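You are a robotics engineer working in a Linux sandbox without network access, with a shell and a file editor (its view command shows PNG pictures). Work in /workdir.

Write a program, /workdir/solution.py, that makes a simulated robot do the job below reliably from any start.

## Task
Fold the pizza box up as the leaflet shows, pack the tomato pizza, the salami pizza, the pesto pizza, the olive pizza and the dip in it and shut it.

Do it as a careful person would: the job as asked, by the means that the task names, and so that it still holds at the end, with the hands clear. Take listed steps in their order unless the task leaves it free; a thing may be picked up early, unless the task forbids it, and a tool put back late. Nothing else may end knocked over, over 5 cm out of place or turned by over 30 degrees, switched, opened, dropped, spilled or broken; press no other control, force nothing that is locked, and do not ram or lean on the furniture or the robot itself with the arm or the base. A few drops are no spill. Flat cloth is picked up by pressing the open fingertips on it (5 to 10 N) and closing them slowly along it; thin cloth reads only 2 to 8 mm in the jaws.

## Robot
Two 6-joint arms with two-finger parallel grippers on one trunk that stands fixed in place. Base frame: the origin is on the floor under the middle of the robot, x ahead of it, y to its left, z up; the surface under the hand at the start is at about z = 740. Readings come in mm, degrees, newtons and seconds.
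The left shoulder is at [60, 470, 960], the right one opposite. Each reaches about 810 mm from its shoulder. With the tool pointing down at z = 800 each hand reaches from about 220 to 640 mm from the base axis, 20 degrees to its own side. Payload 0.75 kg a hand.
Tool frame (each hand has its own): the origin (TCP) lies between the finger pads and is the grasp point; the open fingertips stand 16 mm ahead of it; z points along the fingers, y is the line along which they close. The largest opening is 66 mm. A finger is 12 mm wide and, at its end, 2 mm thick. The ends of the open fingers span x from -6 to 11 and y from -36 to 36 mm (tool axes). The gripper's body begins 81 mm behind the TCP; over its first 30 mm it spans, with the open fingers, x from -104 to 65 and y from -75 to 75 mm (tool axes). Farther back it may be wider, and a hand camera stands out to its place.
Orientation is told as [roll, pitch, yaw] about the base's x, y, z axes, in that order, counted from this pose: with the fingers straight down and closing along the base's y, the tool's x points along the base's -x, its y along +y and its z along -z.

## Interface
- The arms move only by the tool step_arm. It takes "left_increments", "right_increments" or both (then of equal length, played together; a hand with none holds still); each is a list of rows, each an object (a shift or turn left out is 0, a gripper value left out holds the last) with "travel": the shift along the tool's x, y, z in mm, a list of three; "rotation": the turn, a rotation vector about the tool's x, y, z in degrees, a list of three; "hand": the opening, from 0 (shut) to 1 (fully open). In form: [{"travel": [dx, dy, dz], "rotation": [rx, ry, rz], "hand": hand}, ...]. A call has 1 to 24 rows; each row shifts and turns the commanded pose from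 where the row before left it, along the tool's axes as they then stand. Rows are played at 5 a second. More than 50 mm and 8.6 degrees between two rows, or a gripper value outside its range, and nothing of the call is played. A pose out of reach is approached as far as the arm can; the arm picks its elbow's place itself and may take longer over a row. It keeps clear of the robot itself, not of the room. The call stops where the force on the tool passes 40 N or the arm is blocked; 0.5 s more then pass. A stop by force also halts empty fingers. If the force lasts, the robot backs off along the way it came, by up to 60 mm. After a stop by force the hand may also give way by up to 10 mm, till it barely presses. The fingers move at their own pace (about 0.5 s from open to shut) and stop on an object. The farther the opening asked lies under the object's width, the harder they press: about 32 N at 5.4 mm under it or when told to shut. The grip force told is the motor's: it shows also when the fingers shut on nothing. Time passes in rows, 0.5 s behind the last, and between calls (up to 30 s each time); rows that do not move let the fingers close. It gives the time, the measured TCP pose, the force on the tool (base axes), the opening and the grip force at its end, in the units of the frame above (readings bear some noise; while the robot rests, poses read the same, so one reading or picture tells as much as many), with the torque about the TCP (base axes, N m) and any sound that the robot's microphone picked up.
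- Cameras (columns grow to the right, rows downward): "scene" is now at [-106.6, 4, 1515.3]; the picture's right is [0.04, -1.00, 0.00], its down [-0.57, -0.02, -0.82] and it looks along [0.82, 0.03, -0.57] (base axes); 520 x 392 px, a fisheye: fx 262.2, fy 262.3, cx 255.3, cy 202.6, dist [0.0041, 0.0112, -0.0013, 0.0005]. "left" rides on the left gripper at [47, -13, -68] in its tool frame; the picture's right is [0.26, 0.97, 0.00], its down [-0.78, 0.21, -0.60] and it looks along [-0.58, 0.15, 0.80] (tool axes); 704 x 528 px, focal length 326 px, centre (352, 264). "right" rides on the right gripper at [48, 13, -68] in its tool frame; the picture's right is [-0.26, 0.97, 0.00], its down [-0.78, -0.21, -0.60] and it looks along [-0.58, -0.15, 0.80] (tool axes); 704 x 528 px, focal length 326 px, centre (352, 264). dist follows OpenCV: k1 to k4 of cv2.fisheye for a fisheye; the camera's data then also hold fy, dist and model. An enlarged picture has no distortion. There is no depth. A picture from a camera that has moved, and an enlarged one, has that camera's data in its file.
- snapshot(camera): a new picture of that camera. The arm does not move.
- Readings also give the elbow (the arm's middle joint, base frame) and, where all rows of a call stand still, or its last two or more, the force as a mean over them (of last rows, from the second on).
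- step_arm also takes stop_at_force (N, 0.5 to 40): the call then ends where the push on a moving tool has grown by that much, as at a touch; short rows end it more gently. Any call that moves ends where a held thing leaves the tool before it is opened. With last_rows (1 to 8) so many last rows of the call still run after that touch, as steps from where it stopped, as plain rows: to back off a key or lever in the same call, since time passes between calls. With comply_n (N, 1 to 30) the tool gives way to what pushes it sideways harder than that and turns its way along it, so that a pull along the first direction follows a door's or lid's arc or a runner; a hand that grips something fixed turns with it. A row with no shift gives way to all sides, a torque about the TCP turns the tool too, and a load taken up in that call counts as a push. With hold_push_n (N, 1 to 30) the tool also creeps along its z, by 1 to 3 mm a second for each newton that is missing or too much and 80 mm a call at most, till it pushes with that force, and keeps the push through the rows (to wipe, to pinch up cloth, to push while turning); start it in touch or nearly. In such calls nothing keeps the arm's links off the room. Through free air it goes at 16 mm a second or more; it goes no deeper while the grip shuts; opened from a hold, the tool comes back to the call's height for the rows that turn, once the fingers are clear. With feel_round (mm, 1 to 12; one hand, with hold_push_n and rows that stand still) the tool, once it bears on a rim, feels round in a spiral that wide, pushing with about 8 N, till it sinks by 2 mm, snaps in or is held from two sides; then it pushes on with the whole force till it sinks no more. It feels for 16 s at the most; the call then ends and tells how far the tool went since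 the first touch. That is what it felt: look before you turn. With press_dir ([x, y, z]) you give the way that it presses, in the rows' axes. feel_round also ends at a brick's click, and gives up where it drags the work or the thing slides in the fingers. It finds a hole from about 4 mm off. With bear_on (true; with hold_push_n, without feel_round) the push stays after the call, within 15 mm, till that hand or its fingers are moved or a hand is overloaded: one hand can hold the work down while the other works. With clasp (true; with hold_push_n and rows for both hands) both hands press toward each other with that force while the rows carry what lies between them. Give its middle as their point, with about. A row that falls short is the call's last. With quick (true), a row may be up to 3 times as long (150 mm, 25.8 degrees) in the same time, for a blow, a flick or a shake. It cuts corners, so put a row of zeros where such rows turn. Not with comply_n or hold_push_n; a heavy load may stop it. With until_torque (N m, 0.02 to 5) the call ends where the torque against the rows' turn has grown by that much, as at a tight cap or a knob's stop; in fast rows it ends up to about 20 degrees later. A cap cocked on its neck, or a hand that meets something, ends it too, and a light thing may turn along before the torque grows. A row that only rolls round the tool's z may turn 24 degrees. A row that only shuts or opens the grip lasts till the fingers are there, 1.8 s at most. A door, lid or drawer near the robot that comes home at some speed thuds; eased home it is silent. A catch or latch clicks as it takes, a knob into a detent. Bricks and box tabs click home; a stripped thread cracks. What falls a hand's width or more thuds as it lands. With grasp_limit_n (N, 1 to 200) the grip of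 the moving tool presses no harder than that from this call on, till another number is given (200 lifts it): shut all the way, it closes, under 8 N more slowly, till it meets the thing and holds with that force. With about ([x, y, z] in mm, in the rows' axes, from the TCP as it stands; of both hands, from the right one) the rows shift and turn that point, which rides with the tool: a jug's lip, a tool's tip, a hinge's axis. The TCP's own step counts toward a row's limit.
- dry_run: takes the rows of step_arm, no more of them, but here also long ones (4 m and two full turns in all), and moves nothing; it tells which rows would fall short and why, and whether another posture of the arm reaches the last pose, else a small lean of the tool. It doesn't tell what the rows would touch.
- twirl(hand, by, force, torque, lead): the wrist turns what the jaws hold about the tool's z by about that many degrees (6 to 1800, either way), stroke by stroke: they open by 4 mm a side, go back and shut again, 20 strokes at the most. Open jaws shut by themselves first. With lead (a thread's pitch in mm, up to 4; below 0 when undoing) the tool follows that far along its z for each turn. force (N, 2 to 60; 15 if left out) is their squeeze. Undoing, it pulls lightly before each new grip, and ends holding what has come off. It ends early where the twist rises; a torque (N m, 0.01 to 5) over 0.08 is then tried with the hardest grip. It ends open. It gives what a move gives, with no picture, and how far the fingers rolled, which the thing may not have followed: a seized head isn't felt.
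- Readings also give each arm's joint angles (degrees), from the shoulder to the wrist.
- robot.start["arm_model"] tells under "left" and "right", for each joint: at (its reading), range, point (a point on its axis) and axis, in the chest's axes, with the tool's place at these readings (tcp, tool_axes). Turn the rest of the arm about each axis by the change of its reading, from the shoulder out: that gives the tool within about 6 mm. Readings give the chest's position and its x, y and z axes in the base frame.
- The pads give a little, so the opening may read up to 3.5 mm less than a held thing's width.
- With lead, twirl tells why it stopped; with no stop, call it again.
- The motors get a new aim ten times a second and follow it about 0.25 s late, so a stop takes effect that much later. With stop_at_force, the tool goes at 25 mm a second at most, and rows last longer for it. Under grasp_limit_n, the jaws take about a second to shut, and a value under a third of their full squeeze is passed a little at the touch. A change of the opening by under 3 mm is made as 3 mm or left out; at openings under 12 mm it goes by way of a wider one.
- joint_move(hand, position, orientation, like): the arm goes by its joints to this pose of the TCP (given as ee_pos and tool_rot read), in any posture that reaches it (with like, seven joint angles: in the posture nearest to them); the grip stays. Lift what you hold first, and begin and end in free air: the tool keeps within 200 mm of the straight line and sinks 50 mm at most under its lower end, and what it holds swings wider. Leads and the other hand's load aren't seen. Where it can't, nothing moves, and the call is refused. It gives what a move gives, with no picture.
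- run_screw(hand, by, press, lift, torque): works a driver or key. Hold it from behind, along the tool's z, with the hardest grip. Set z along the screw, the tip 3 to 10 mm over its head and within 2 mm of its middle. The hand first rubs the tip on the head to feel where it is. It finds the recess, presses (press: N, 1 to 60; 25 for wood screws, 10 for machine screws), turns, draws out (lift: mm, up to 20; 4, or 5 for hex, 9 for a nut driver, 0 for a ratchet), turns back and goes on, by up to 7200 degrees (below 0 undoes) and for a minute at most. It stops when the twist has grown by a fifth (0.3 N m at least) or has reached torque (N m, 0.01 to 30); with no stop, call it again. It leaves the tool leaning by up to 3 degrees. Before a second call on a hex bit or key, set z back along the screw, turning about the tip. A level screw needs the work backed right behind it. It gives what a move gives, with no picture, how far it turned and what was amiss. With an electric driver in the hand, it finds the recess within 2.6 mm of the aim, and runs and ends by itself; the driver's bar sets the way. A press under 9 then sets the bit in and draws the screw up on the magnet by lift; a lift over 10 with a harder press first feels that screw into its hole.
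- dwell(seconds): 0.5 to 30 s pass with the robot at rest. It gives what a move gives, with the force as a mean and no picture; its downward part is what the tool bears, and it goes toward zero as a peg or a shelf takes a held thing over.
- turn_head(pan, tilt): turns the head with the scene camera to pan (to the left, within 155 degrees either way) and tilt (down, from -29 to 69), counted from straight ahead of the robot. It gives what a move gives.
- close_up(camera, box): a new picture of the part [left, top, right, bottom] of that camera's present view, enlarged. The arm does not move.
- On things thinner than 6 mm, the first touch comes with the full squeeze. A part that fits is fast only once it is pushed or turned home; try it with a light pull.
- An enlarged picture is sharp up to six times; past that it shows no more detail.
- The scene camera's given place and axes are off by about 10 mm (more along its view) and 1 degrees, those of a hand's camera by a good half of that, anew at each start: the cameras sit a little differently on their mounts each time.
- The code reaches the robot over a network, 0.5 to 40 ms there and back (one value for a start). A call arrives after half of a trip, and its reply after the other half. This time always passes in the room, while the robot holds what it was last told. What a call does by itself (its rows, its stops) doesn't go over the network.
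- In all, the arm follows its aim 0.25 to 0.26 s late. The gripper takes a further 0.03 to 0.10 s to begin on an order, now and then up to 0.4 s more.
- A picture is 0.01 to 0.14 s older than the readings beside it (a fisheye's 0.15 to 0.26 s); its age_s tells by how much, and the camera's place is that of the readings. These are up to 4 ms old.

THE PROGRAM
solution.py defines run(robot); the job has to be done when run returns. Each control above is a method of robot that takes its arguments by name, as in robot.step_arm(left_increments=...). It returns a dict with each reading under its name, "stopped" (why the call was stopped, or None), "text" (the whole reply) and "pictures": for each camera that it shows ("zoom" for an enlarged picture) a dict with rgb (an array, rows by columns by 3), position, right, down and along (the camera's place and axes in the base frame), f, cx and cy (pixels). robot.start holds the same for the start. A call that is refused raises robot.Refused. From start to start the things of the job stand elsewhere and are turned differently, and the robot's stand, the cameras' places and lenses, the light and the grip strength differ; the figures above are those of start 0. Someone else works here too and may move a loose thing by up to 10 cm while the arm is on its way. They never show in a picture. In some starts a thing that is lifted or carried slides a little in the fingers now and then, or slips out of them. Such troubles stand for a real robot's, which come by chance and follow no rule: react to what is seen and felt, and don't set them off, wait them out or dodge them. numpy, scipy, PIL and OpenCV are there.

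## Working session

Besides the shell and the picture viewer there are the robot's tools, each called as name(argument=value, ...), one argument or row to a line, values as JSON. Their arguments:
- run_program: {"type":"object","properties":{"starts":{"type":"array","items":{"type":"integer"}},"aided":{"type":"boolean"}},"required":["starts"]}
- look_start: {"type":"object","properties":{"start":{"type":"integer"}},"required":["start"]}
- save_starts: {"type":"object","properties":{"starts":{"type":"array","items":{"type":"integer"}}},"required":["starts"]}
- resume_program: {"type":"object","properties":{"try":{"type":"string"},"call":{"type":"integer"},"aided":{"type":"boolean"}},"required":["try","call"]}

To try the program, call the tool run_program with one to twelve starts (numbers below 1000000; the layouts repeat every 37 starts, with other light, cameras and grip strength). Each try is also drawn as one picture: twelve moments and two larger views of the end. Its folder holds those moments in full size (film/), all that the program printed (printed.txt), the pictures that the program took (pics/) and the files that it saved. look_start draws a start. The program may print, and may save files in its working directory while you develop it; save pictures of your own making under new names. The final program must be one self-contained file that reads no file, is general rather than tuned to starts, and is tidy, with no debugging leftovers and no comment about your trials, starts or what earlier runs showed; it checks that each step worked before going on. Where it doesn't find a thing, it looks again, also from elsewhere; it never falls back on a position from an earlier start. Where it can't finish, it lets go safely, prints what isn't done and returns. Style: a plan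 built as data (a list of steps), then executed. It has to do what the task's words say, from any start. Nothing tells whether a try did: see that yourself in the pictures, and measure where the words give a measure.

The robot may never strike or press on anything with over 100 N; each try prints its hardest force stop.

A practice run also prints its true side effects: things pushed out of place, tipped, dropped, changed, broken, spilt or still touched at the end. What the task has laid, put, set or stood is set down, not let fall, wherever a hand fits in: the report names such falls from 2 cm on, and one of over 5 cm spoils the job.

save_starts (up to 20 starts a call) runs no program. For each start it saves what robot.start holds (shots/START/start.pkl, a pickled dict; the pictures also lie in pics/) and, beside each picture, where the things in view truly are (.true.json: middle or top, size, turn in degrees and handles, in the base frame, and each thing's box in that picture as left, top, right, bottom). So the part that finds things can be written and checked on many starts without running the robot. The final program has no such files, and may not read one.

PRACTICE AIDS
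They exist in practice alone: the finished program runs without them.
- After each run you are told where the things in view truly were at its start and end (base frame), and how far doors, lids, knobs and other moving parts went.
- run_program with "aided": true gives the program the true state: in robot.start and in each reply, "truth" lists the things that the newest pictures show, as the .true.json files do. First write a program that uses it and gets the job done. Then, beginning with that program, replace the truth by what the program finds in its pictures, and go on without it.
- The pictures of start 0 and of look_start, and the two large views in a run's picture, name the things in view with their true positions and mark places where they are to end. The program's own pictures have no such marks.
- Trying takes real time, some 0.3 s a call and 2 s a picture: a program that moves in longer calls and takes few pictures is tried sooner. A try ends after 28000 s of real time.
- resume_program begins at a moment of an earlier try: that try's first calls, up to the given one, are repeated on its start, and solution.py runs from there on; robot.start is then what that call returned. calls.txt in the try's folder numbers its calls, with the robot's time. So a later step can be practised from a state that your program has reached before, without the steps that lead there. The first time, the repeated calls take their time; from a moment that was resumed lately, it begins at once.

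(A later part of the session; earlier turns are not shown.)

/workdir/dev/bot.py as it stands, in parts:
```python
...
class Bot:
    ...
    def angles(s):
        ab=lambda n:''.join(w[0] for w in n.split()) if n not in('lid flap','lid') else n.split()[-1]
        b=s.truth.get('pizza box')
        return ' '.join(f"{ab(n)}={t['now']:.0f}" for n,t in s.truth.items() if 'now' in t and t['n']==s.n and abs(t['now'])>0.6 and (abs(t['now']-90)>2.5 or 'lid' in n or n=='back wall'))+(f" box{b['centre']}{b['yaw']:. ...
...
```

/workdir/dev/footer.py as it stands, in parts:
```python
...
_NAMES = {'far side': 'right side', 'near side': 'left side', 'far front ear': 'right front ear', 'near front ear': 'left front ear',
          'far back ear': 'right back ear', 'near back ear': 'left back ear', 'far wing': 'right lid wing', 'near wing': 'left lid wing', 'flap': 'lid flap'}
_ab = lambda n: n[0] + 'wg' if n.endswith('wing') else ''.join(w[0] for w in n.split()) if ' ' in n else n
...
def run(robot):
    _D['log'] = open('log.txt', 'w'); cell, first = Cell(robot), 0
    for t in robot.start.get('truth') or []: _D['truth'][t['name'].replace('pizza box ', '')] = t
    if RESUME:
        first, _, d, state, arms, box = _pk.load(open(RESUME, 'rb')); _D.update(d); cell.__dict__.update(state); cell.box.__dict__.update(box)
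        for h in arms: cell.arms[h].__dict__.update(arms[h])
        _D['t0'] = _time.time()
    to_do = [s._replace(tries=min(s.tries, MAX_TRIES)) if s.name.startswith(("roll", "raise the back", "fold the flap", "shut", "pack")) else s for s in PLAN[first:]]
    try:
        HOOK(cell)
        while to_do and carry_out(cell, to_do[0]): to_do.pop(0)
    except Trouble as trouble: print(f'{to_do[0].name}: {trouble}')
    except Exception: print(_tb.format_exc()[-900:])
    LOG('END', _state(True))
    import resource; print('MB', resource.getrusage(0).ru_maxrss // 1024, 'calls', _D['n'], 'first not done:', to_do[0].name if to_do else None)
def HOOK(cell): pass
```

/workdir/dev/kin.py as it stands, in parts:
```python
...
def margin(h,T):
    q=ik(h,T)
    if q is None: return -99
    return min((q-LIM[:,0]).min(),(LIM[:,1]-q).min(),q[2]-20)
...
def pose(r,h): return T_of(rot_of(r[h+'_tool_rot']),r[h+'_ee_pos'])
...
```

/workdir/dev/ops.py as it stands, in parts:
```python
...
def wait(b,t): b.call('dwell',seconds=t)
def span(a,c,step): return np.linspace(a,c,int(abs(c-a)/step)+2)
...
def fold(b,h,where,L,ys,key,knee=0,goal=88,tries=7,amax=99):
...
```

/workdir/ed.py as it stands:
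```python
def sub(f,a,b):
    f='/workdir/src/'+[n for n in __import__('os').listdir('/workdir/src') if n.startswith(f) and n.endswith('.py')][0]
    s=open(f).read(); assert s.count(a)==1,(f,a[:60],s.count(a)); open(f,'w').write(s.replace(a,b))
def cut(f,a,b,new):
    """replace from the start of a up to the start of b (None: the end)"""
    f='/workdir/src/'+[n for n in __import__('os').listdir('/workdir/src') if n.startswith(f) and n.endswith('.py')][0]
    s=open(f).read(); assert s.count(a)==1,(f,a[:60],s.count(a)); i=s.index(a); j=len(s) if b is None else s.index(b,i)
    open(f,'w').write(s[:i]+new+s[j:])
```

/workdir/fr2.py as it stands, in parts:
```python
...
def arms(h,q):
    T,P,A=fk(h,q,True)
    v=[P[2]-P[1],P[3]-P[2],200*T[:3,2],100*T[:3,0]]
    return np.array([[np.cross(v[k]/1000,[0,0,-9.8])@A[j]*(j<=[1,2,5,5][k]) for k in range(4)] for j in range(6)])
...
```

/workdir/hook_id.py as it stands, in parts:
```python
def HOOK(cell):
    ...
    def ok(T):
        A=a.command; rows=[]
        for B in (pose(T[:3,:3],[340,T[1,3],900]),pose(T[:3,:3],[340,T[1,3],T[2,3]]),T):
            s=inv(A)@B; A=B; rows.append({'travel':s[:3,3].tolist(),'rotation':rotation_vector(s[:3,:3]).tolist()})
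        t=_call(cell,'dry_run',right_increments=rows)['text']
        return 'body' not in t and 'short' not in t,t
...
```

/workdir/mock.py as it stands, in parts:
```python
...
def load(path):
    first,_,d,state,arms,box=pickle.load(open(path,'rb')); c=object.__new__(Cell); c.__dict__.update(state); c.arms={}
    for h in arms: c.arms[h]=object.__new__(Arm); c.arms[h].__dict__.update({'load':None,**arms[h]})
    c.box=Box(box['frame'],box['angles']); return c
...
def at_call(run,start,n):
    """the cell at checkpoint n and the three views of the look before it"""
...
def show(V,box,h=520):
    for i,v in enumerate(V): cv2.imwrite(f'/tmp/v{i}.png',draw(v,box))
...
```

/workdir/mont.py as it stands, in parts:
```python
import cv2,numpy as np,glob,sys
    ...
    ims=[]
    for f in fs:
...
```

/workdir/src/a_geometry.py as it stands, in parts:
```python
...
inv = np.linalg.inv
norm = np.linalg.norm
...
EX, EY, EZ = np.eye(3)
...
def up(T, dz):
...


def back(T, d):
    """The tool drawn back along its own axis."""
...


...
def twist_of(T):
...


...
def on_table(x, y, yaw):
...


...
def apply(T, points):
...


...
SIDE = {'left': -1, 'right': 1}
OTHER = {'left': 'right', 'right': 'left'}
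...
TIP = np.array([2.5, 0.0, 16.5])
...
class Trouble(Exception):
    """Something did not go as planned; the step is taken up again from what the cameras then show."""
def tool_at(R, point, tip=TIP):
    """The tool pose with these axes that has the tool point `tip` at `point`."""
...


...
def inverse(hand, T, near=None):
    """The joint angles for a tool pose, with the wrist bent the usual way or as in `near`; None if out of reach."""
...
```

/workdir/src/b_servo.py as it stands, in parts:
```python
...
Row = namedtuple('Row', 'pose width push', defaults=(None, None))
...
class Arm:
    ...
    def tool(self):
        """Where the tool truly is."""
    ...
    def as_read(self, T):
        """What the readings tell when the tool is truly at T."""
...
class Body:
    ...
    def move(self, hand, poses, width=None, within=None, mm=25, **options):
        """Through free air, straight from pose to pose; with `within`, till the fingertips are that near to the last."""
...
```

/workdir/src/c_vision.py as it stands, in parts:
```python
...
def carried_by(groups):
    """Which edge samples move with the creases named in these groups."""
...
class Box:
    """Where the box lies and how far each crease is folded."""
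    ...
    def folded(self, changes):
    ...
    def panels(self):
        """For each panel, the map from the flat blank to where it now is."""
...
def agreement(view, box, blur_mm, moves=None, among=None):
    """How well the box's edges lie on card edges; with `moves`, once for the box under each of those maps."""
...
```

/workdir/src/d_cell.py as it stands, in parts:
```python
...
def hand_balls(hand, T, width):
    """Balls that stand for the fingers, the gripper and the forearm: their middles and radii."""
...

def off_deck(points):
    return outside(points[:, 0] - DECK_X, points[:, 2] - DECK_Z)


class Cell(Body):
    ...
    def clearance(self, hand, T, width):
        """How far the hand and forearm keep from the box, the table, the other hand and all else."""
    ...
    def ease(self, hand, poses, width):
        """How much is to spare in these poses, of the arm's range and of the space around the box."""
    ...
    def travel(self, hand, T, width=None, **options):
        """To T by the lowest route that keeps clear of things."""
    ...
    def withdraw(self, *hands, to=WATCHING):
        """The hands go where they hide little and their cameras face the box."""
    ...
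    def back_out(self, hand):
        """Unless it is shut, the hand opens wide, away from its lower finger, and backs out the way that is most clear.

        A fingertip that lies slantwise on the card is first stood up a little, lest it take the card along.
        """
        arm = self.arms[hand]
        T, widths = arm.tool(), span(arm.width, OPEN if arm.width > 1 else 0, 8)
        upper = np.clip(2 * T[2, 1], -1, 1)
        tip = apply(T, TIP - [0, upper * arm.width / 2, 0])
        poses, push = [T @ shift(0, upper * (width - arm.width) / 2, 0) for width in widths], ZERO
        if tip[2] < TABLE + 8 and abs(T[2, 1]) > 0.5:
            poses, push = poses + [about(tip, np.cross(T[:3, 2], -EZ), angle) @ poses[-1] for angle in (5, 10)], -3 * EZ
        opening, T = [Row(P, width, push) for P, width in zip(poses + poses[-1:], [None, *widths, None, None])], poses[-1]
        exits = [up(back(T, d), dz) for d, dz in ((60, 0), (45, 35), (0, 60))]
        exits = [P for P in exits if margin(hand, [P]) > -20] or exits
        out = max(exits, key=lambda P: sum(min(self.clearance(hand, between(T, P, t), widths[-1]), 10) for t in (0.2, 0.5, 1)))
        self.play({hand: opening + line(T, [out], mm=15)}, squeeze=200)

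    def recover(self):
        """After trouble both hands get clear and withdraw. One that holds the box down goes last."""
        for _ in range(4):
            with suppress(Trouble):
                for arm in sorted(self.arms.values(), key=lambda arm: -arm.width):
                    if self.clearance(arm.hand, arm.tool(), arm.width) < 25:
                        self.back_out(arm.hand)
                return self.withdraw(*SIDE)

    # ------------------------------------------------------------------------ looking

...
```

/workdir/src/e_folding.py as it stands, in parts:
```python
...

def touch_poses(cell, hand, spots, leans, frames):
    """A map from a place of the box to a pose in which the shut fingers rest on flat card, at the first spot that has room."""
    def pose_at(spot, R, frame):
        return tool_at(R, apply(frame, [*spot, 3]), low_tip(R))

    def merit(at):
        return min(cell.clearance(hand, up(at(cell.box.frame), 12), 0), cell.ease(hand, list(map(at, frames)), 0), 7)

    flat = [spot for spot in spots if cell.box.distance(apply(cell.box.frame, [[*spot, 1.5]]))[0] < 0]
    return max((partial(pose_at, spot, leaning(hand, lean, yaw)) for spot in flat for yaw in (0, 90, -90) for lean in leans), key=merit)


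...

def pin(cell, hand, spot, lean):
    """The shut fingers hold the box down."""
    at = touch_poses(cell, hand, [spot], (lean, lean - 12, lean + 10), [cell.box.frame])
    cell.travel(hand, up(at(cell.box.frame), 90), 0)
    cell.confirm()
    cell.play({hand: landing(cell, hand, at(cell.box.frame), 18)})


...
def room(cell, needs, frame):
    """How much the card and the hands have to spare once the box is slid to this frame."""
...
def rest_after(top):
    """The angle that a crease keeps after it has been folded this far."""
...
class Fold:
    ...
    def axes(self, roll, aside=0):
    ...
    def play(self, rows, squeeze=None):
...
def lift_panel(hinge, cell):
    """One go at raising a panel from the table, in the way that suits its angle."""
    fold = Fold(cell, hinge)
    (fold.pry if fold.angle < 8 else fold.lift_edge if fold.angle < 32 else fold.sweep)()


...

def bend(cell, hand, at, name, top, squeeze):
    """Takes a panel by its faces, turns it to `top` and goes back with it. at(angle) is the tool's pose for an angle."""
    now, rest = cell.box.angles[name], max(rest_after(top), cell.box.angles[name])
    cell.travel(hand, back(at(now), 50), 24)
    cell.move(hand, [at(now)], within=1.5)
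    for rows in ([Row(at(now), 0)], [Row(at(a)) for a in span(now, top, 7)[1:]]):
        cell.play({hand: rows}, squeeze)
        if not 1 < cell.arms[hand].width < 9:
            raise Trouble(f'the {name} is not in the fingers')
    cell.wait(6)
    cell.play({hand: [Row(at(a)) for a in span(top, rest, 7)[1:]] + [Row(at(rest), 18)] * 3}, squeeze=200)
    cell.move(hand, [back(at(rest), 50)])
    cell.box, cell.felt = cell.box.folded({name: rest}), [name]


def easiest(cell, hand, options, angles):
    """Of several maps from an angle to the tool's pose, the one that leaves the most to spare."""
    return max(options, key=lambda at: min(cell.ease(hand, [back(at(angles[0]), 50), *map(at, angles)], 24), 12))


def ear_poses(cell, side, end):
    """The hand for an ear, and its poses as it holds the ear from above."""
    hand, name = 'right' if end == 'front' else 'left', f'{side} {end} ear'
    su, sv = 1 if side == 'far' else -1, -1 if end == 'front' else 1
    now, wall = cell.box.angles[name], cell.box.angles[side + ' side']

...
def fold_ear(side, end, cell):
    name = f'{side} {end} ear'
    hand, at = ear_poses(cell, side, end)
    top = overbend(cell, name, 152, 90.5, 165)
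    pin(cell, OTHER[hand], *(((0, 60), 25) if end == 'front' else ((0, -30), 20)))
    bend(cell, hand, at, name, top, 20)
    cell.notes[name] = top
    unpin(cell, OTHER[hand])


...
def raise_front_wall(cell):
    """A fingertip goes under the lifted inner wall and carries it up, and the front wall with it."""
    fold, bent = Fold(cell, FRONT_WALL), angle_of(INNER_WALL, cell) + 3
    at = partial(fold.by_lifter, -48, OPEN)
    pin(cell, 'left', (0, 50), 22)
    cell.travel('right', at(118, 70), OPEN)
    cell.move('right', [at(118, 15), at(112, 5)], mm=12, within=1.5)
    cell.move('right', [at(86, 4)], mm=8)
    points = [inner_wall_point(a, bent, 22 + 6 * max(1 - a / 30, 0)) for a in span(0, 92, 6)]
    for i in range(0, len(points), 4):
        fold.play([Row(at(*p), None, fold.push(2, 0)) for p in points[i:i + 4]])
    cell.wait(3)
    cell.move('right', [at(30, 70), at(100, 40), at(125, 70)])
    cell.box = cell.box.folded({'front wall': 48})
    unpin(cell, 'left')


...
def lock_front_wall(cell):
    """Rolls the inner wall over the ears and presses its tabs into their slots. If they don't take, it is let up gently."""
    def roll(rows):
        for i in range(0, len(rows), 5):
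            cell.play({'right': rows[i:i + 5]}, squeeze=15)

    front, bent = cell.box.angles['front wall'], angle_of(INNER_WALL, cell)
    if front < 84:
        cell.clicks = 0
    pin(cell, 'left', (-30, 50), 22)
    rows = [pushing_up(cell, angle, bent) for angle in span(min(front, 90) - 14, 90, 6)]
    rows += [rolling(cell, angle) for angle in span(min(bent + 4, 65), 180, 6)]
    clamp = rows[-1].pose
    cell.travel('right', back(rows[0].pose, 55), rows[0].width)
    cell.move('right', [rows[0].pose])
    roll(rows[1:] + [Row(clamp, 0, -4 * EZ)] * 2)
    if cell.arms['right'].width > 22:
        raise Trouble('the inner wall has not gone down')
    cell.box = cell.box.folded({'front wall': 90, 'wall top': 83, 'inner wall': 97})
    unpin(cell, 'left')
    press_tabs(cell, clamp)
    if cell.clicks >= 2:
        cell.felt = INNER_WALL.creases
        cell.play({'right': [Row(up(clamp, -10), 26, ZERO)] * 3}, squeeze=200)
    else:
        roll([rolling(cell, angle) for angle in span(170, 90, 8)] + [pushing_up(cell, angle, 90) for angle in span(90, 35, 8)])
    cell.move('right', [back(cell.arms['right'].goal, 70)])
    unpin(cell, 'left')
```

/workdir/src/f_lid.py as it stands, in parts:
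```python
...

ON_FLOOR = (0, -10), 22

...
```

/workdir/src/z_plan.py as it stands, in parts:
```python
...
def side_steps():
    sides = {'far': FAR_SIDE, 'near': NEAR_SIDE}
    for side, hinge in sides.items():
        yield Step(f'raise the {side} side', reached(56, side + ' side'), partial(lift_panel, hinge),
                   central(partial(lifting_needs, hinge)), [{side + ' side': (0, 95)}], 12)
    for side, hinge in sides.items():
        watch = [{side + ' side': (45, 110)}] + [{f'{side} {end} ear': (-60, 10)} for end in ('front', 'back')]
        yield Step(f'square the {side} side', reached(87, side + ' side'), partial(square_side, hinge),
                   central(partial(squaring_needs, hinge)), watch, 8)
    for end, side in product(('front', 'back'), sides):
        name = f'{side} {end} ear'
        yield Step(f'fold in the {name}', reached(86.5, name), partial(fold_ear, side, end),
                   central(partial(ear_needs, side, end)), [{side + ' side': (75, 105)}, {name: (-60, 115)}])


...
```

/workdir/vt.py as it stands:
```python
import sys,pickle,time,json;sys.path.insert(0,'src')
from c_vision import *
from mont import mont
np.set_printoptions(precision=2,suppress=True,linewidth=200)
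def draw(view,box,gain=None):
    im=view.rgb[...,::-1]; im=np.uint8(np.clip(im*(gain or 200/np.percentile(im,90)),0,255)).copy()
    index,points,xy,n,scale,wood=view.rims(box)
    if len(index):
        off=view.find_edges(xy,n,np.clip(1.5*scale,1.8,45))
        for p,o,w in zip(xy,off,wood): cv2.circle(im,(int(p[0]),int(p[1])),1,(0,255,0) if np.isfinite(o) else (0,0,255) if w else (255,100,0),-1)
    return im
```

```bash
cd /workdir && awk '$1>=283 && $1<=322' runs/112_start51/log.txt | cut -c1-175; awk '$1>=300 && $1<=330' runs/112_start51/calls.txt | tr '\n' ';'
```

```text
285 LOOK [402.8 -19.3 740. ] 9.6 d[ 3.8 -0.3] -0.4 m786/0 rms0.43 ns=33.6(37)
285 ==== RESULT 261 raise the near side ns=34(37)  t612
285 ==== ATTEMPT raise the near side fs=67 ns=37 box399,-19,742,10,0
286 travel r:e[ 0.4 -0.8 -0.6] F[-1. -3.  1.] w58.8 g0.1  
288 LOOK [403.1 -19.3 740. ] 9.6 d[ 4.1 -0.3] -0.4 m493/0 rms0.26 ns=33.3(37)
289 come_down r:e[ 0.7 -0.6  0.7] F[0. 1. 1.] w58.8 g0.1  
290 come_down r:e[ 0.8 -1.3 -0.8] F[-1. -1. 19.] w58.5 g0.1  
291 stroke r:e[-0.  -1.2  0.1] F[-5. -6. 26.] w50.4 g0.0 box398,-19,742,10,0 
292 stroke r:e[-0.1 -1.2  0.2] F[-6. -6. 26.] w47.9 g3.0 ns=57 box398,-19,741,10,0 
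293 stroke r:e[-2.2 -0.6  0.1] F[-7. -5. 25.] w42.6 g0.0 ns=69 box403,-17,742,11,0 
294 stroke r:e[-5.2  1.1  7.5] F[-8. -6. 33.] w37.5 g16.4 ns=72 box405,-14,742,11,0 
295 stroke r:e[-5.3  1.2  8.6] F[ 2. -0. -0.] w37.0 g1.9 ns=63 box409,-13,742,11,0 stopped in row 2 (right hand): the force on the tool passed its limit at 46 N (the readings 
296 back_out r:e[-1.7 -1.1 -7.1] F[-4. -4.  2.] w66.1 g0.0 ns=38 box409,-14,742,11,0 
297 travel l:e[ 0.1  0.1 -0.4] F[ 1. -0.  2.] w66.1 g0.0  
298 withdraw l:e[-0.   0.1 -0.5] F[0. 0. 1.] w66.1 g0.2  
300 withdraw l:e[ 0.6 -0.   0.5] F[-1.  0. -1.] w66.1 g0.0  
301 travel r:e[-2.3  0.8 -3.2] F[ 3.  1. -1.] w66.1 g0.1  
302 withdraw r:e[-2.4  0.8 -3.3] F[ 2.  2. -1.] w66.1 g0.0  
304 withdraw r:e[-0.2  0.2  0.4] F[-0.  0. -2.] w66.1 g0.0  
307 LOOK [413.2 -14.  740. ] 10.7 d[4.2 0. ] -0.3 m694/0 rms0.40 ns=34.0(38)
307 ==== RESULT 285 raise the near side ns=34(38)  t652
307 ==== ATTEMPT raise the near side fs=66 ns=38 box409,-14,742,11,0
308 travel r:e[ 1.6 -0.3  0.6] F[-1. -4.  1.] w59.1 g0.1  
310 LOOK [413.1 -14.2 740. ] 10.7 d[ 4.1 -0.2] -0.3 m496/0 rms0.29 ns=33.8(38)
311 come_down r:e[ 1.9 -2.   0.3] F[0. 1. 1.] w59.1 g0.1  
312 settle r:e[ 0.8 -1.  -0.1] F[-1. -1.  0.] w59.1 g0.1  
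313 come_down r:e[ 0.7 -1.3 -0.6] F[-1. -3. 16.] w58.8 g0.1  
314 stroke r:e[ 0.5 -1.3 -0.2] F[-4. -9. 27.] w50.1 g0.1 box408,-14,742,11,0 
315 stroke r:e[ 0.3 -1.4  0.4] F[-5. -8. 24.] w47.6 g2.9 ns=58 box408,-14,741,11,0 
316 stroke r:e[-0.9 -0.7  0.3] F[-8. -8. 27.] w42.3 g0.1 ns=70 box413,-11,742,12,0 
317 stroke r:e[-4.6  0.5  7.2] F[-13. -12.  33.] w36.4 g16.5 ns=73 box416,-9,742,12,0 
318 stroke r:e[-5.   1.   8.4] F[2. 2. 1.] w34.7 g2.0 ns=69 box418,-9,741,12,0 stopped in row 2 (right hand): the force on the tool passed its limit at 46 N (the readings are 
321 LOOK [421.6  -9.4 740. ] 11.4 d[ 3.6 -0.4] -0.6 m599/0 rms0.46 ns=69.5(69)
321 ==== RESULT 307 raise the near side ns=70(69) ok t685
321 ==== ATTEMPT square the far side fs=66 ns=69 box418,-9,741,12,0
322 travel r:e[-60.1  35.4 -22.9] F[-5. -3.  1.] w12.3 g31.6 bw=-2 ns=108 nbe=-1 box470,-83,750,-5,4 tom666,217,759,-93,0 sal655,120,759,-95,0 pes646,22,759,-91,0 oli638,-75,7
300 441.2 s step_arm;301 444.6 s step_arm;302 445.3 s step_arm;303 446.1 s joint_move;304 446.8 s step_arm;305 446.9 s close_up;306 446.9 s snapshot;307 447.0 s snapshot;308 450.5 s step_arm;309 450.6 s close_up;310 450.6 s snapshot;311 452.1 s step_arm;312 452.8 s step_arm;313 454.0 s step_arm;314 455.7 s step_arm;315 457.6 s step_arm;316 459.5 s step_arm;317 461.4 s step_arm;318 462.5 s step_arm;319 462.6 s close_up;320 462.7 s snapshot;321 462.7 s snapshot;322 467.9 s step_arm;323 469.0 s step_arm;324 469.8 s step_arm;325 470.5 s joint_move;326 471.3 s step_arm;327 473.7 s step_arm;328 475.0 s step_arm;329 475.8 s joint_move;330 476.5 s step_arm;
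```

```bash
cd /workdir && cat > t35.py <<'EOF'
from mock import *
import traceback
c=load('runs/112_start51/ck_321.pkl')
a=c.arms['right']; print(a.tool()[:3,3], a.tool()[:3,2], a.q, a.width, c.clearance('right',a.tool(),a.width))
def call(name,**k): print('call',name); raise SystemExit
c.call=call
try: c.back_out('right')
except Trouble: traceback.print_exc()
except SystemExit: pass
T=a.tool()
for d,dz in ((0,0),(60,0),(45,35),(0,60)):
    P=up(back(T,d),dz); print(d,dz,margin('right',[P]),margin('right',[a.as_read(P)]),inverse('right',inv(a.base)@P))
print('---55')
c=load('runs/112_start55/ck_497.pkl'); c.box=Box(on_table(366.6,-32.4,-2.5),c.box.angles)
name='near back ear'; now,wall=c.box.angles[name],c.box.angles['near side']
at=touch_poses(c,'right',[(0,-30)],(20,8,30),[c.box.frame]); P=at(c.box.frame); print('pin',P[:3,3],P[:3,2],P[:3,0])
o,r=hand_balls('right',P,0)
for face in (1,-1):
    grip=tool_at(axes(EX, face*EZ),[-122.5,130.3,1.5])
    f=lambda a:c.box.folded({name:a}).panels()[name]@grip
    print(face,c.ease('left',[back(f(now),50)]+[f(a) for a in span(now,155,30)],24))
    for ang in (now,60,100,130,152):
        m,rr=hand_balls('left',f(ang),2); D=norm(m[:,None]-o,axis=2)-r-rr[:,None]; i=np.unravel_index(D.argmin(),D.shape)
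        print('  ',round(ang),D.min().round(),i,inverse('left',f(ang)))
EOF
python3 t35.py
```

```text
[347.18 -93.41 776.38] [-0.67 -0.12 -0.74] [ 46.13  66.86  43.25  16.76 105.7  -56.23] 34.7 -4.036034684455106
0 0 3.644867802534691 3.1444475968501706 [ 43.83  66.55  42.59  22.7  106.96 -57.65]
60 0 -99.0 -99.0 None
45 35 -99.0 -99.0 None
0 60 9.783259378103892 9.203137756386695 [ 43.87  60.49  42.92  23.52 112.21 -55.23]
---55
pin [367.79 -68.01 758.5 ] [ 0.    0.34 -0.94] [-1.  0.  0.]
1 -52.0
   -17 50.0 (np.int64(15), np.int64(13)) [ 60.36  29.86 101.04  -0.55  48.84 -14.38]
   60 31.0 (np.int64(13), np.int64(13)) [ 56.77  35.83  89.59  -0.49  54.3  -95.45]
   100 27.0 (np.int64(13), np.int64(13)) [  58.13   39.79   81.95   -0.48   57.99 -134.12]
   130 14.0 (np.int64(14), np.int64(13)) [  60.13   41.64   78.37   -0.48   59.72 -162.13]
   152 4.0 (np.int64(14), np.int64(13)) [ 61.82  42.    77.7   -0.49  60.05 177.57]
-1 6.197954532728318
   -17 81.0 (np.int64(14), np.int64(13)) [ 60.19  29.18 102.32  -0.56  48.24 165.46]
   60 32.0 (np.int64(10), np.int64(13)) [56.16 35.9  89.43 -0.49 54.38 83.94]
   100 23.0 (np.int64(10), np.int64(13)) [57.72 40.38 80.8  -0.47 58.55 45.46]
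   130 2.0 (np.int64(15), np.int64(13)) [59.96 42.49 76.72 -0.48 60.52 17.69]
   152 -3.0 (np.int64(15), np.int64(17)) [61.85 42.9  75.96 -0.48 60.9  -2.41]Traceback (most recent call last):
  File "/workdir/t35.py", line 7, in <module>
    try: c.back_out('right')
         ~~~~~~~~~~^^^^^^^^^
  File "/workdir/src/d_cell.py", line 148, in back_out
    self.play({hand: opening + line(T, [out], mm=15)}, squeeze=200)
    ~~~~~~~~~^^^^^^^^^^^^^^^^^^^^^^^^^^^^^^^^^^^^^^^^^^^^^^^^^^^^^^
  File "/workdir/src/b_servo.py", line 139, in play
    self.arms[hand].joints(row.pose)
    ~~~~~~~~~~~~~~~~~~~~~~^^^^^^^^^^
  File "/workdir/src/b_servo.py", line 59, in joints
    raise Trouble(f'out of the {self.hand} hand\'s reach')
a_geometry.Trouble: out of the right hand's reach
```

```bash
cd /workdir && cat > t35.py <<'EOF'
from mock import *
c=load('runs/112_start55/ck_497.pkl')
def gap(hand,poses,P):
    o,r=hand_balls(OTHER[hand],P,0)
    return min((norm(m[:,None]-o,axis=2)-r-rr[:,None]).min() for m,rr in (hand_balls(hand,T,2) for T in poses))
base=dict(c.box.angles)
for side,end,opts in (('near','back',[((0,-30),20),((0,-30),30),((30,-40),22),((40,-40),25),((0,-50),25),((25,-45),30)]),('far','back',[((0,-30),20),((0,-30),30),((-30,-40),22),((0,-50),25),((-25,-45),30)]),('near','front',[((0,60),25),((0,80),25)]),('far','front',[((0,60),25),((0,80),25)])):
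    name=f'{side} {end} ear'
    ang={**base,name:-17}
    if end=='front': ang.update({'far back ear':-12,'near back ear':-12})
    print(name)
    for spot_,lean in opts:
        out=[]
        for fr in (on_table(366,-32,-3),on_table(358,-32,2),on_table(385,-15,10)):
            c.box=Box(fr,ang); hand,at=ear_poses(c,side,end)
            P=touch_poses(c,OTHER[hand],[spot_],(lean,lean-12,lean+10),[fr])(fr)
            out.append(f"gap {gap(hand,[at(a) for a in span(-17,165,15)],P):.0f} clr {c.clearance(OTHER[hand],up(P,12),0):.0f} ease {c.ease(OTHER[hand],[P],0):.0f} z{P[1,2]:.2f} x{P[0,0]:.0f}")
        print('  ',spot_,lean,' | '.join(out))
EOF
python3 t35.py
```

```text
near back ear
   (0, -30) 20 gap -2 clr 11 ease 21 z0.34 x-1 | gap -3 clr 11 ease 20 z0.34 x-1 | gap 8 clr 11 ease 24 z0.34 x-1
   (0, -30) 30 gap 2 clr 11 ease 15 z0.50 x-1 | gap 2 clr 11 ease 14 z0.50 x-1 | gap 19 clr 11 ease 18 z0.50 x-1
   (30, -40) 22 gap -0 clr 12 ease 24 z0.17 x-1 | gap -1 clr 12 ease 24 z0.17 x-1 | gap 25 clr 12 ease 18 z0.17 x-1
   (40, -40) 25 gap 9 clr 10 ease 24 z0.22 x-1 | gap 10 clr 10 ease 24 z0.22 x-1 | gap 33 clr 10 ease 17 z0.22 x-1
   (0, -50) 25 gap 5 clr 11 ease 16 z0.42 x-1 | gap 5 clr 11 ease 16 z0.42 x-1 | gap 28 clr 8 ease 21 z0.42 x-1
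   (25, -45) 30 gap -35 clr 11 ease 17 z0.50 x-0 | gap -33 clr 10 ease 17 z0.50 x-0 | gap 31 clr 9 ease 22 z0.50 x-0
far back ear
   (0, -30) 20 gap -0 clr 11 ease 21 z0.34 x-1 | gap 9 clr 11 ease 20 z0.34 x-1 | gap 9 clr 11 ease 24 z0.34 x-1
   (0, -30) 30 gap 8 clr 11 ease 15 z0.50 x-1 | gap 23 clr 11 ease 14 z0.50 x-1 | gap 24 clr 11 ease 18 z0.50 x-1
   (-30, -40) 22 gap -18 clr 12 ease 27 z0.17 x-1 | gap 19 clr 12 ease 27 z0.17 x-1 | gap 22 clr 12 ease 25 z0.17 x-1
   (0, -50) 25 gap 12 clr 11 ease 16 z0.42 x-1 | gap 30 clr 11 ease 16 z0.42 x-1 | gap 30 clr 8 ease 21 z0.42 x-1
   (-25, -45) 30 gap -21 clr 11 ease 12 z0.50 x-0 | gap 32 clr 11 ease 11 z0.50 x-0 | gap 31 clr 13 ease 15 z0.50 x-0
near front ear
   (0, 60) 25 gap 8 clr 11 ease 24 z-0.42 x-1 | gap 7 clr 11 ease 22 z-0.42 x-1 | gap 7 clr 11 ease 23 z-0.42 x-1
   (0, 80) 25 gap 17 clr 11 ease 23 z-0.42 x-1 | gap 17 clr 11 ease 21 z-0.42 x-1 | gap 16 clr 11 ease 22 z-0.42 x-1
far front ear
   (0, 60) 25 gap 38 clr 11 ease 24 z-0.42 x-1 | gap 38 clr 11 ease 22 z-0.42 x-1 | gap 39 clr 11 ease 23 z-0.42 x-1
   (0, 80) 25 gap 55 clr 11 ease 23 z-0.42 x-1 | gap 55 clr 11 ease 21 z-0.42 x-1 | gap 55 clr 11 ease 22 z-0.42 x-1
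```

```bash
cd /workdir && cat > t36.py <<'EOF'
from mock import *
c,V=at_call(112,55,530)
print({k:round(v) for k,v in c.box.angles.items() if abs(v)>1})
true=c.box.folded({'near back ear':76,'near side':72})
show(V,true,420)
for a in range(-20,116,8):
    b=true.folded({'near back ear':a}); among=carried_by([['near back ear']])
    print(a,[round(float(agreement(v,b,1.5,among=among)),2) for v in V])
EOF
python3 t36.py
```

```text
{'far side': 85, 'far front ear': 91, 'far back ear': 88, 'near side': 72, 'near front ear': 91, 'near back ear': 2}
-20 [0.13, 0.01, 0.0]
-12 [0.17, 0.03, 0.0]
-4 [0.3, 0.15, 0.01]
4 [0.88, 0.3, 0.0]
12 [0.27, 0.17, 0.01]
20 [0.15, 0.15, 0.0]
28 [0.12, 0.08, 0.02]
36 [0.01, 0.09, 0.02]
44 [0.01, 0.05, 0.02]
52 [0.01, 0.03, 0.02]
60 [0.0, 0.02, 0.02]
68 [0.02, 0.03, 0.07]
76 [0.63, 0.22, 0.28]
84 [0.04, 0.21, 0.29]
92 [0.01, 0.09, 0.12]
100 [0.0, 0.07, 0.07]
108 [0.01, 0.05, 0.04]
```

View /workdir/m.png

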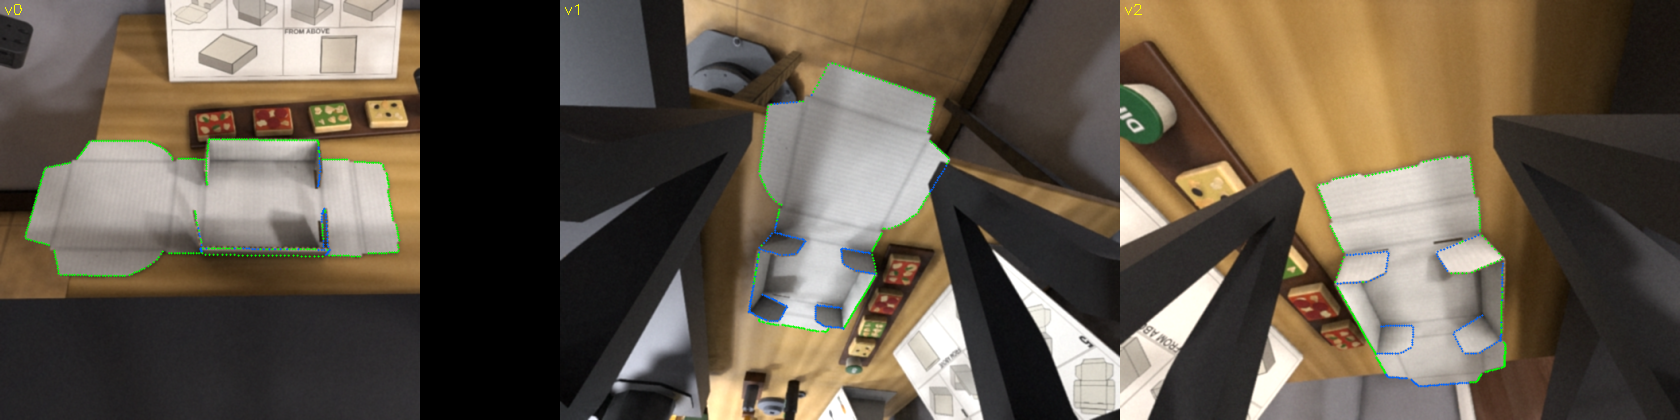

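```bash
cd /workdir && python3 - <<'EOF'
from ed import *
# hands apart
sub('d',"""def off_deck(points):""","""def hands_apart(hand, T, width, other_pose, other_width):
    \"\"\"How far the two hands and forearms keep from each other.\"\"\"
    (middles, radii), (others, their_radii) = hand_balls(hand, T, width), hand_balls(OTHER[hand], other_pose, other_width)
    return (norm(middles[:, None] - others, axis=2) - their_radii - radii[:, None]).min()


def off_deck(points):""")
sub('e',"""def touch_poses(cell, hand, spots, leans, frames):
    \"\"\"A map from a place of the box to a pose in which the shut fingers rest on flat card, at the first spot that has room.\"\"\"""",
"""def touch_poses(cell, hand, spots, leans, frames, beside=()):
    \"\"\"A map from a place of the box to a pose in which the shut fingers rest on flat card.

    It takes the first spot that has room, also for the other hand in the poses `beside` it.
    \"\"\"""")
sub('e',"""        return min(cell.clearance(hand, up(at(cell.box.frame), 12), 0), cell.ease(hand, list(map(at, frames)), 0), 7)
""","""        T = at(cell.box.frame)
        gaps = [hands_apart(hand, T, 0, P, 2) - 10 for P in beside]
        return min(cell.clearance(hand, up(T, 12), 0), cell.ease(hand, list(map(at, frames)), 0), *gaps, 7)
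""")
sub('e',"""def pin(cell, hand, spot, lean):
    \"\"\"The shut fingers hold the box down.\"\"\"
    at = touch_poses(cell, hand, [spot], (lean, lean - 12, lean + 10), [cell.box.frame])
""","""def pin(cell, hand, spots, lean, beside=()):
    \"\"\"The shut fingers hold the box down.\"\"\"
    at = touch_poses(cell, hand, spots, (lean, lean - 12, lean + 10), [cell.box.frame], beside)
""")
sub('e',"""    pin(cell, OTHER[hand], *(((0, 60), 25) if end == 'front' else ((0, -30), 20)))
""","""    spots = [(0, 60), (0, 80)] if end == 'front' else [(0, -30), (0, -50), (40, -40), (-40, -40)]
    pin(cell, OTHER[hand], spots, 25, [at(angle) for angle in span(cell.box.angles[name], top, 30)])
""")
sub('e',"pin(cell, 'left', (0, 50), 22)","pin(cell, 'left', [(0, 50)], 22)")
sub('e',"pin(cell, 'left', (-30, 50), 22)","pin(cell, 'left', [(-30, 50)], 22)")
sub('f',"ON_FLOOR = (0, -10), 22","ON_FLOOR = [(0, -10)], 22")
# bend
cut('e',"def bend(cell","def easiest(",'''def bend(cell, hand, at, name, top, squeeze):
    """Takes a panel by its faces, turns it to `top` or till it is stopped, and goes back with it. at(angle) is the tool's pose."""
    def check_grip():
        if not 1 < arm.width < 9:
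            raise Trouble(f'the {name} is not in the fingers')

    arm, now = cell.arms[hand], cell.box.angles[name]
    cell.travel(hand, back(at(now), 50), 24)
    cell.move(hand, [at(now)], within=1.5)
    cell.play({hand: [Row(at(now), 0)]}, squeeze)
    check_grip()
    try:
        cell.play({hand: [Row(at(a)) for a in span(now, top, 7)[1:]]}, squeeze)
    except Trouble:
        top = min(span(now, top, 3), key=lambda a: norm(twist_of(inv(at(a)) @ arm.tool())))
    rest = max(rest_after(top), now)
    cell.box = cell.box.folded({name: rest})
    check_grip()
    cell.wait(6)
    cell.play({hand: [Row(at(a)) for a in span(top, rest, 7)[1:]] + [Row(at(rest), 18)] * 3}, squeeze=200)
    cell.move(hand, [back(at(rest), 50)])
    cell.felt = [name]


''')
sub('e',"fold.lift_edge if fold.angle < 32 else","fold.lift_edge if fold.angle < 41 else")
# recovery
sub('d',"exits = [P for P in exits if margin(hand, [P]) > -20] or exits","exits = [P for P in exits if margin(hand, [arm.as_read(P)]) > -10] or exits[-1:]")
sub('d',"""                return self.withdraw(*SIDE)
""","""                return self.withdraw(*SIDE)
        raise Trouble('the hands do not get clear')
""")
sub('z',"""        print(f'{to_do[0].name}: {trouble}')
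        cell.recover()
""","""        print(f'{to_do[0].name}: {trouble}')
        with suppress(Trouble):
            cell.recover()
""")
EOF
cat > t35.py <<'EOF'
from mock import *
import traceback
c=load('runs/112_start51/ck_321.pkl')
def call(name,**k): print('call',name,len(k['right_increments'])); raise SystemExit
c.call=call
try: c.back_out('right')
except Trouble: traceback.print_exc()
except SystemExit: pass
c=load('runs/112_start55/ck_497.pkl'); base=dict(c.box.angles)
for side,end in product(('near','far'),('back','front')):
    name=f'{side} {end} ear'; ang={**base,name:-17}
    if end=='front': ang.update({'far back ear':-12,'near back ear':-12})
    out=[]
    for fr in (on_table(366,-32,-3),on_table(358,-32,2),on_table(385,-15,10),on_table(340,-50,0)):
        c.box=Box(fr,ang); hand,at=ear_poses(c,side,end); t=time.time()
        spots = [(0, 60), (0, 80)] if end == 'front' else [(0, -30), (0, -50), (40, -40), (-40, -40)]
        B=[at(a) for a in span(-17,152,30)]
        P=touch_poses(c,OTHER[hand],spots,(25,13,35),[fr],B)(fr)
        out.append(f"{apply(inv(fr)@P,TIP)[:2].round()} gap {min(hands_apart(OTHER[hand],P,0,T,2) for T in B):.0f} clr {c.clearance(OTHER[hand],up(P,12),0):.0f} z{P[1,2]:.2f} x{P[0,0]:.0f} {time.time()-t:.1f}s")
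    print(name,' | '.join(out))
EOF
python3 t35.py; grep -l "meet the other" runs/*/printed.txt | tail
```

```text
call step_arm 11
near back ear [ -0. -26.] gap 23 clr 14 z0.57 x-0 0.2s | [  0. -26.] gap 23 clr 14 z0.57 x-0 0.2s | [  0. -30.] gap 27 clr 11 z0.57 x-1 0.2s | [ -0. -26.] gap 23 clr 14 z0.57 x-0 0.2s
near front ear [-0. 60.] gap 18 clr 11 z-0.57 x-1 0.1s | [-0. 60.] gap 18 clr 11 z-0.57 x-1 0.1s | [ 0. 60.] gap 18 clr 11 z-0.57 x-1 0.1s | [ 0. 60.] gap 18 clr 11 z-0.57 x-1 0.1s
far back ear [ -0. -26.] gap 18 clr 14 z0.57 x-0 0.2s | [ -0. -30.] gap 35 clr 11 z0.57 x-1 0.2s | [  0. -30.] gap 36 clr 11 z0.57 x-1 0.2s | [  0. -30.] gap 35 clr 10 z0.57 x-1 0.3s
far front ear [-0. 60.] gap 43 clr 11 z-0.42 x-1 0.1s | [-0. 60.] gap 43 clr 11 z-0.42 x-1 0.1s | [ 0. 60.] gap 43 clr 11 z-0.42 x-1 0.1s | [ 0. 60.] gap 43 clr 11 z-0.42 x-1 0.1s
runs/112_start55/printed.txt
```

```bash
cd /workdir; ls; ls src; wc -l src/*; cat build.py; ls runs | tail -5
```

```text
build.py
cal0.pkl
cal0b.pkl
cal1.py
cal2.py
cal3.py
cal4.py
ck
design.py
dev
e1.py
e10.py
e2.py
e3.py
e4.py
e5.py
e6.py
e7.py
e8.py
e9.py
ed.py
fd.py
fin.py
fr.py
fr2.py
geo.py
gv.py
hook_food.py
hook_id.py
hook_lean.py
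hook_stuck.py
hook_tuckfail.py
last.sh
lay.py
lg.sh
lib0.py
m.png
m10.png
m11.png
m2.png
m9.png
mock.py
mont.py
mosaic.npy
pics
poses20.npy
rect.py
runs
sh.sh
shots
solution.py
src
st.py
start0
summ.py
sv.py
t1.py
t10.py
t11.py
t12.py
t13.py
t14.py
t15.py
t16.py
t17.py
t18.py
t19.py
t2.py
t20.py
t21.py
t22.py
t23.py
t24.py
t25.py
t26.py
t27.py
t28.py
t29.py
t3.py
t30.py
t31.py
t32.py
t33.py
t34.py
t35.py
t36.py
t4.py
t5.py
t6.py
t7.py
t8.py
t9.py
vt.py
a_geometry.py
b_servo.py
c_vision.py
d_cell.py
e_folding.py
f_lid.py
g_packing.py
h_shutting.py
z_plan.py
   212 src/a_geometry.py
   190 src/b_servo.py
   395 src/c_vision.py
   342 src/d_cell.py
   504 src/e_folding.py
   125 src/f_lid.py
   266 src/g_packing.py
   124 src/h_shutting.py
   104 src/z_plan.py
  2262 total
#!/usr/bin/env python3
"""build.py final | build.py [stop=NAME] [resume=RUN:START:CALL] [hook=FILE]"""
import sys,glob,re
opt=dict(a.split('=',1) if '=' in a else (a,1) for a in sys.argv[1:])
parts=[re.sub(r'^from [a-z]_\w+ import \*\n','',open(f).read(),flags=re.M).strip('\n') for f in sorted(glob.glob('/workdir/src/*.py'))]
s='\n\n\n'.join(parts)+'\n'
if 'final' not in opt:
    ck=None
    if 'resume' in opt:
        r,st,c=opt['resume'].split(':'); ck=glob.glob(f'/workdir/runs/{int(r):03d}_start{st}/ck_{c}.pkl')[0]; print(ck)
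    s+=open('/workdir/dev/footer.py').read()+f"STOP_AT = {opt.get('stop')!r}\nRESUME = {ck!r}\nMAX_TRIES = {opt.get('tries', 9)}\n"
    if 'hook' in opt: s+=open(opt['hook']).read()
open('/workdir/solution.py','w').write(s); compile(s,'solution.py','exec'); print(len(s.split('\n')),'lines')
112_start47
112_start49
112_start51
112_start55
112_start56
```

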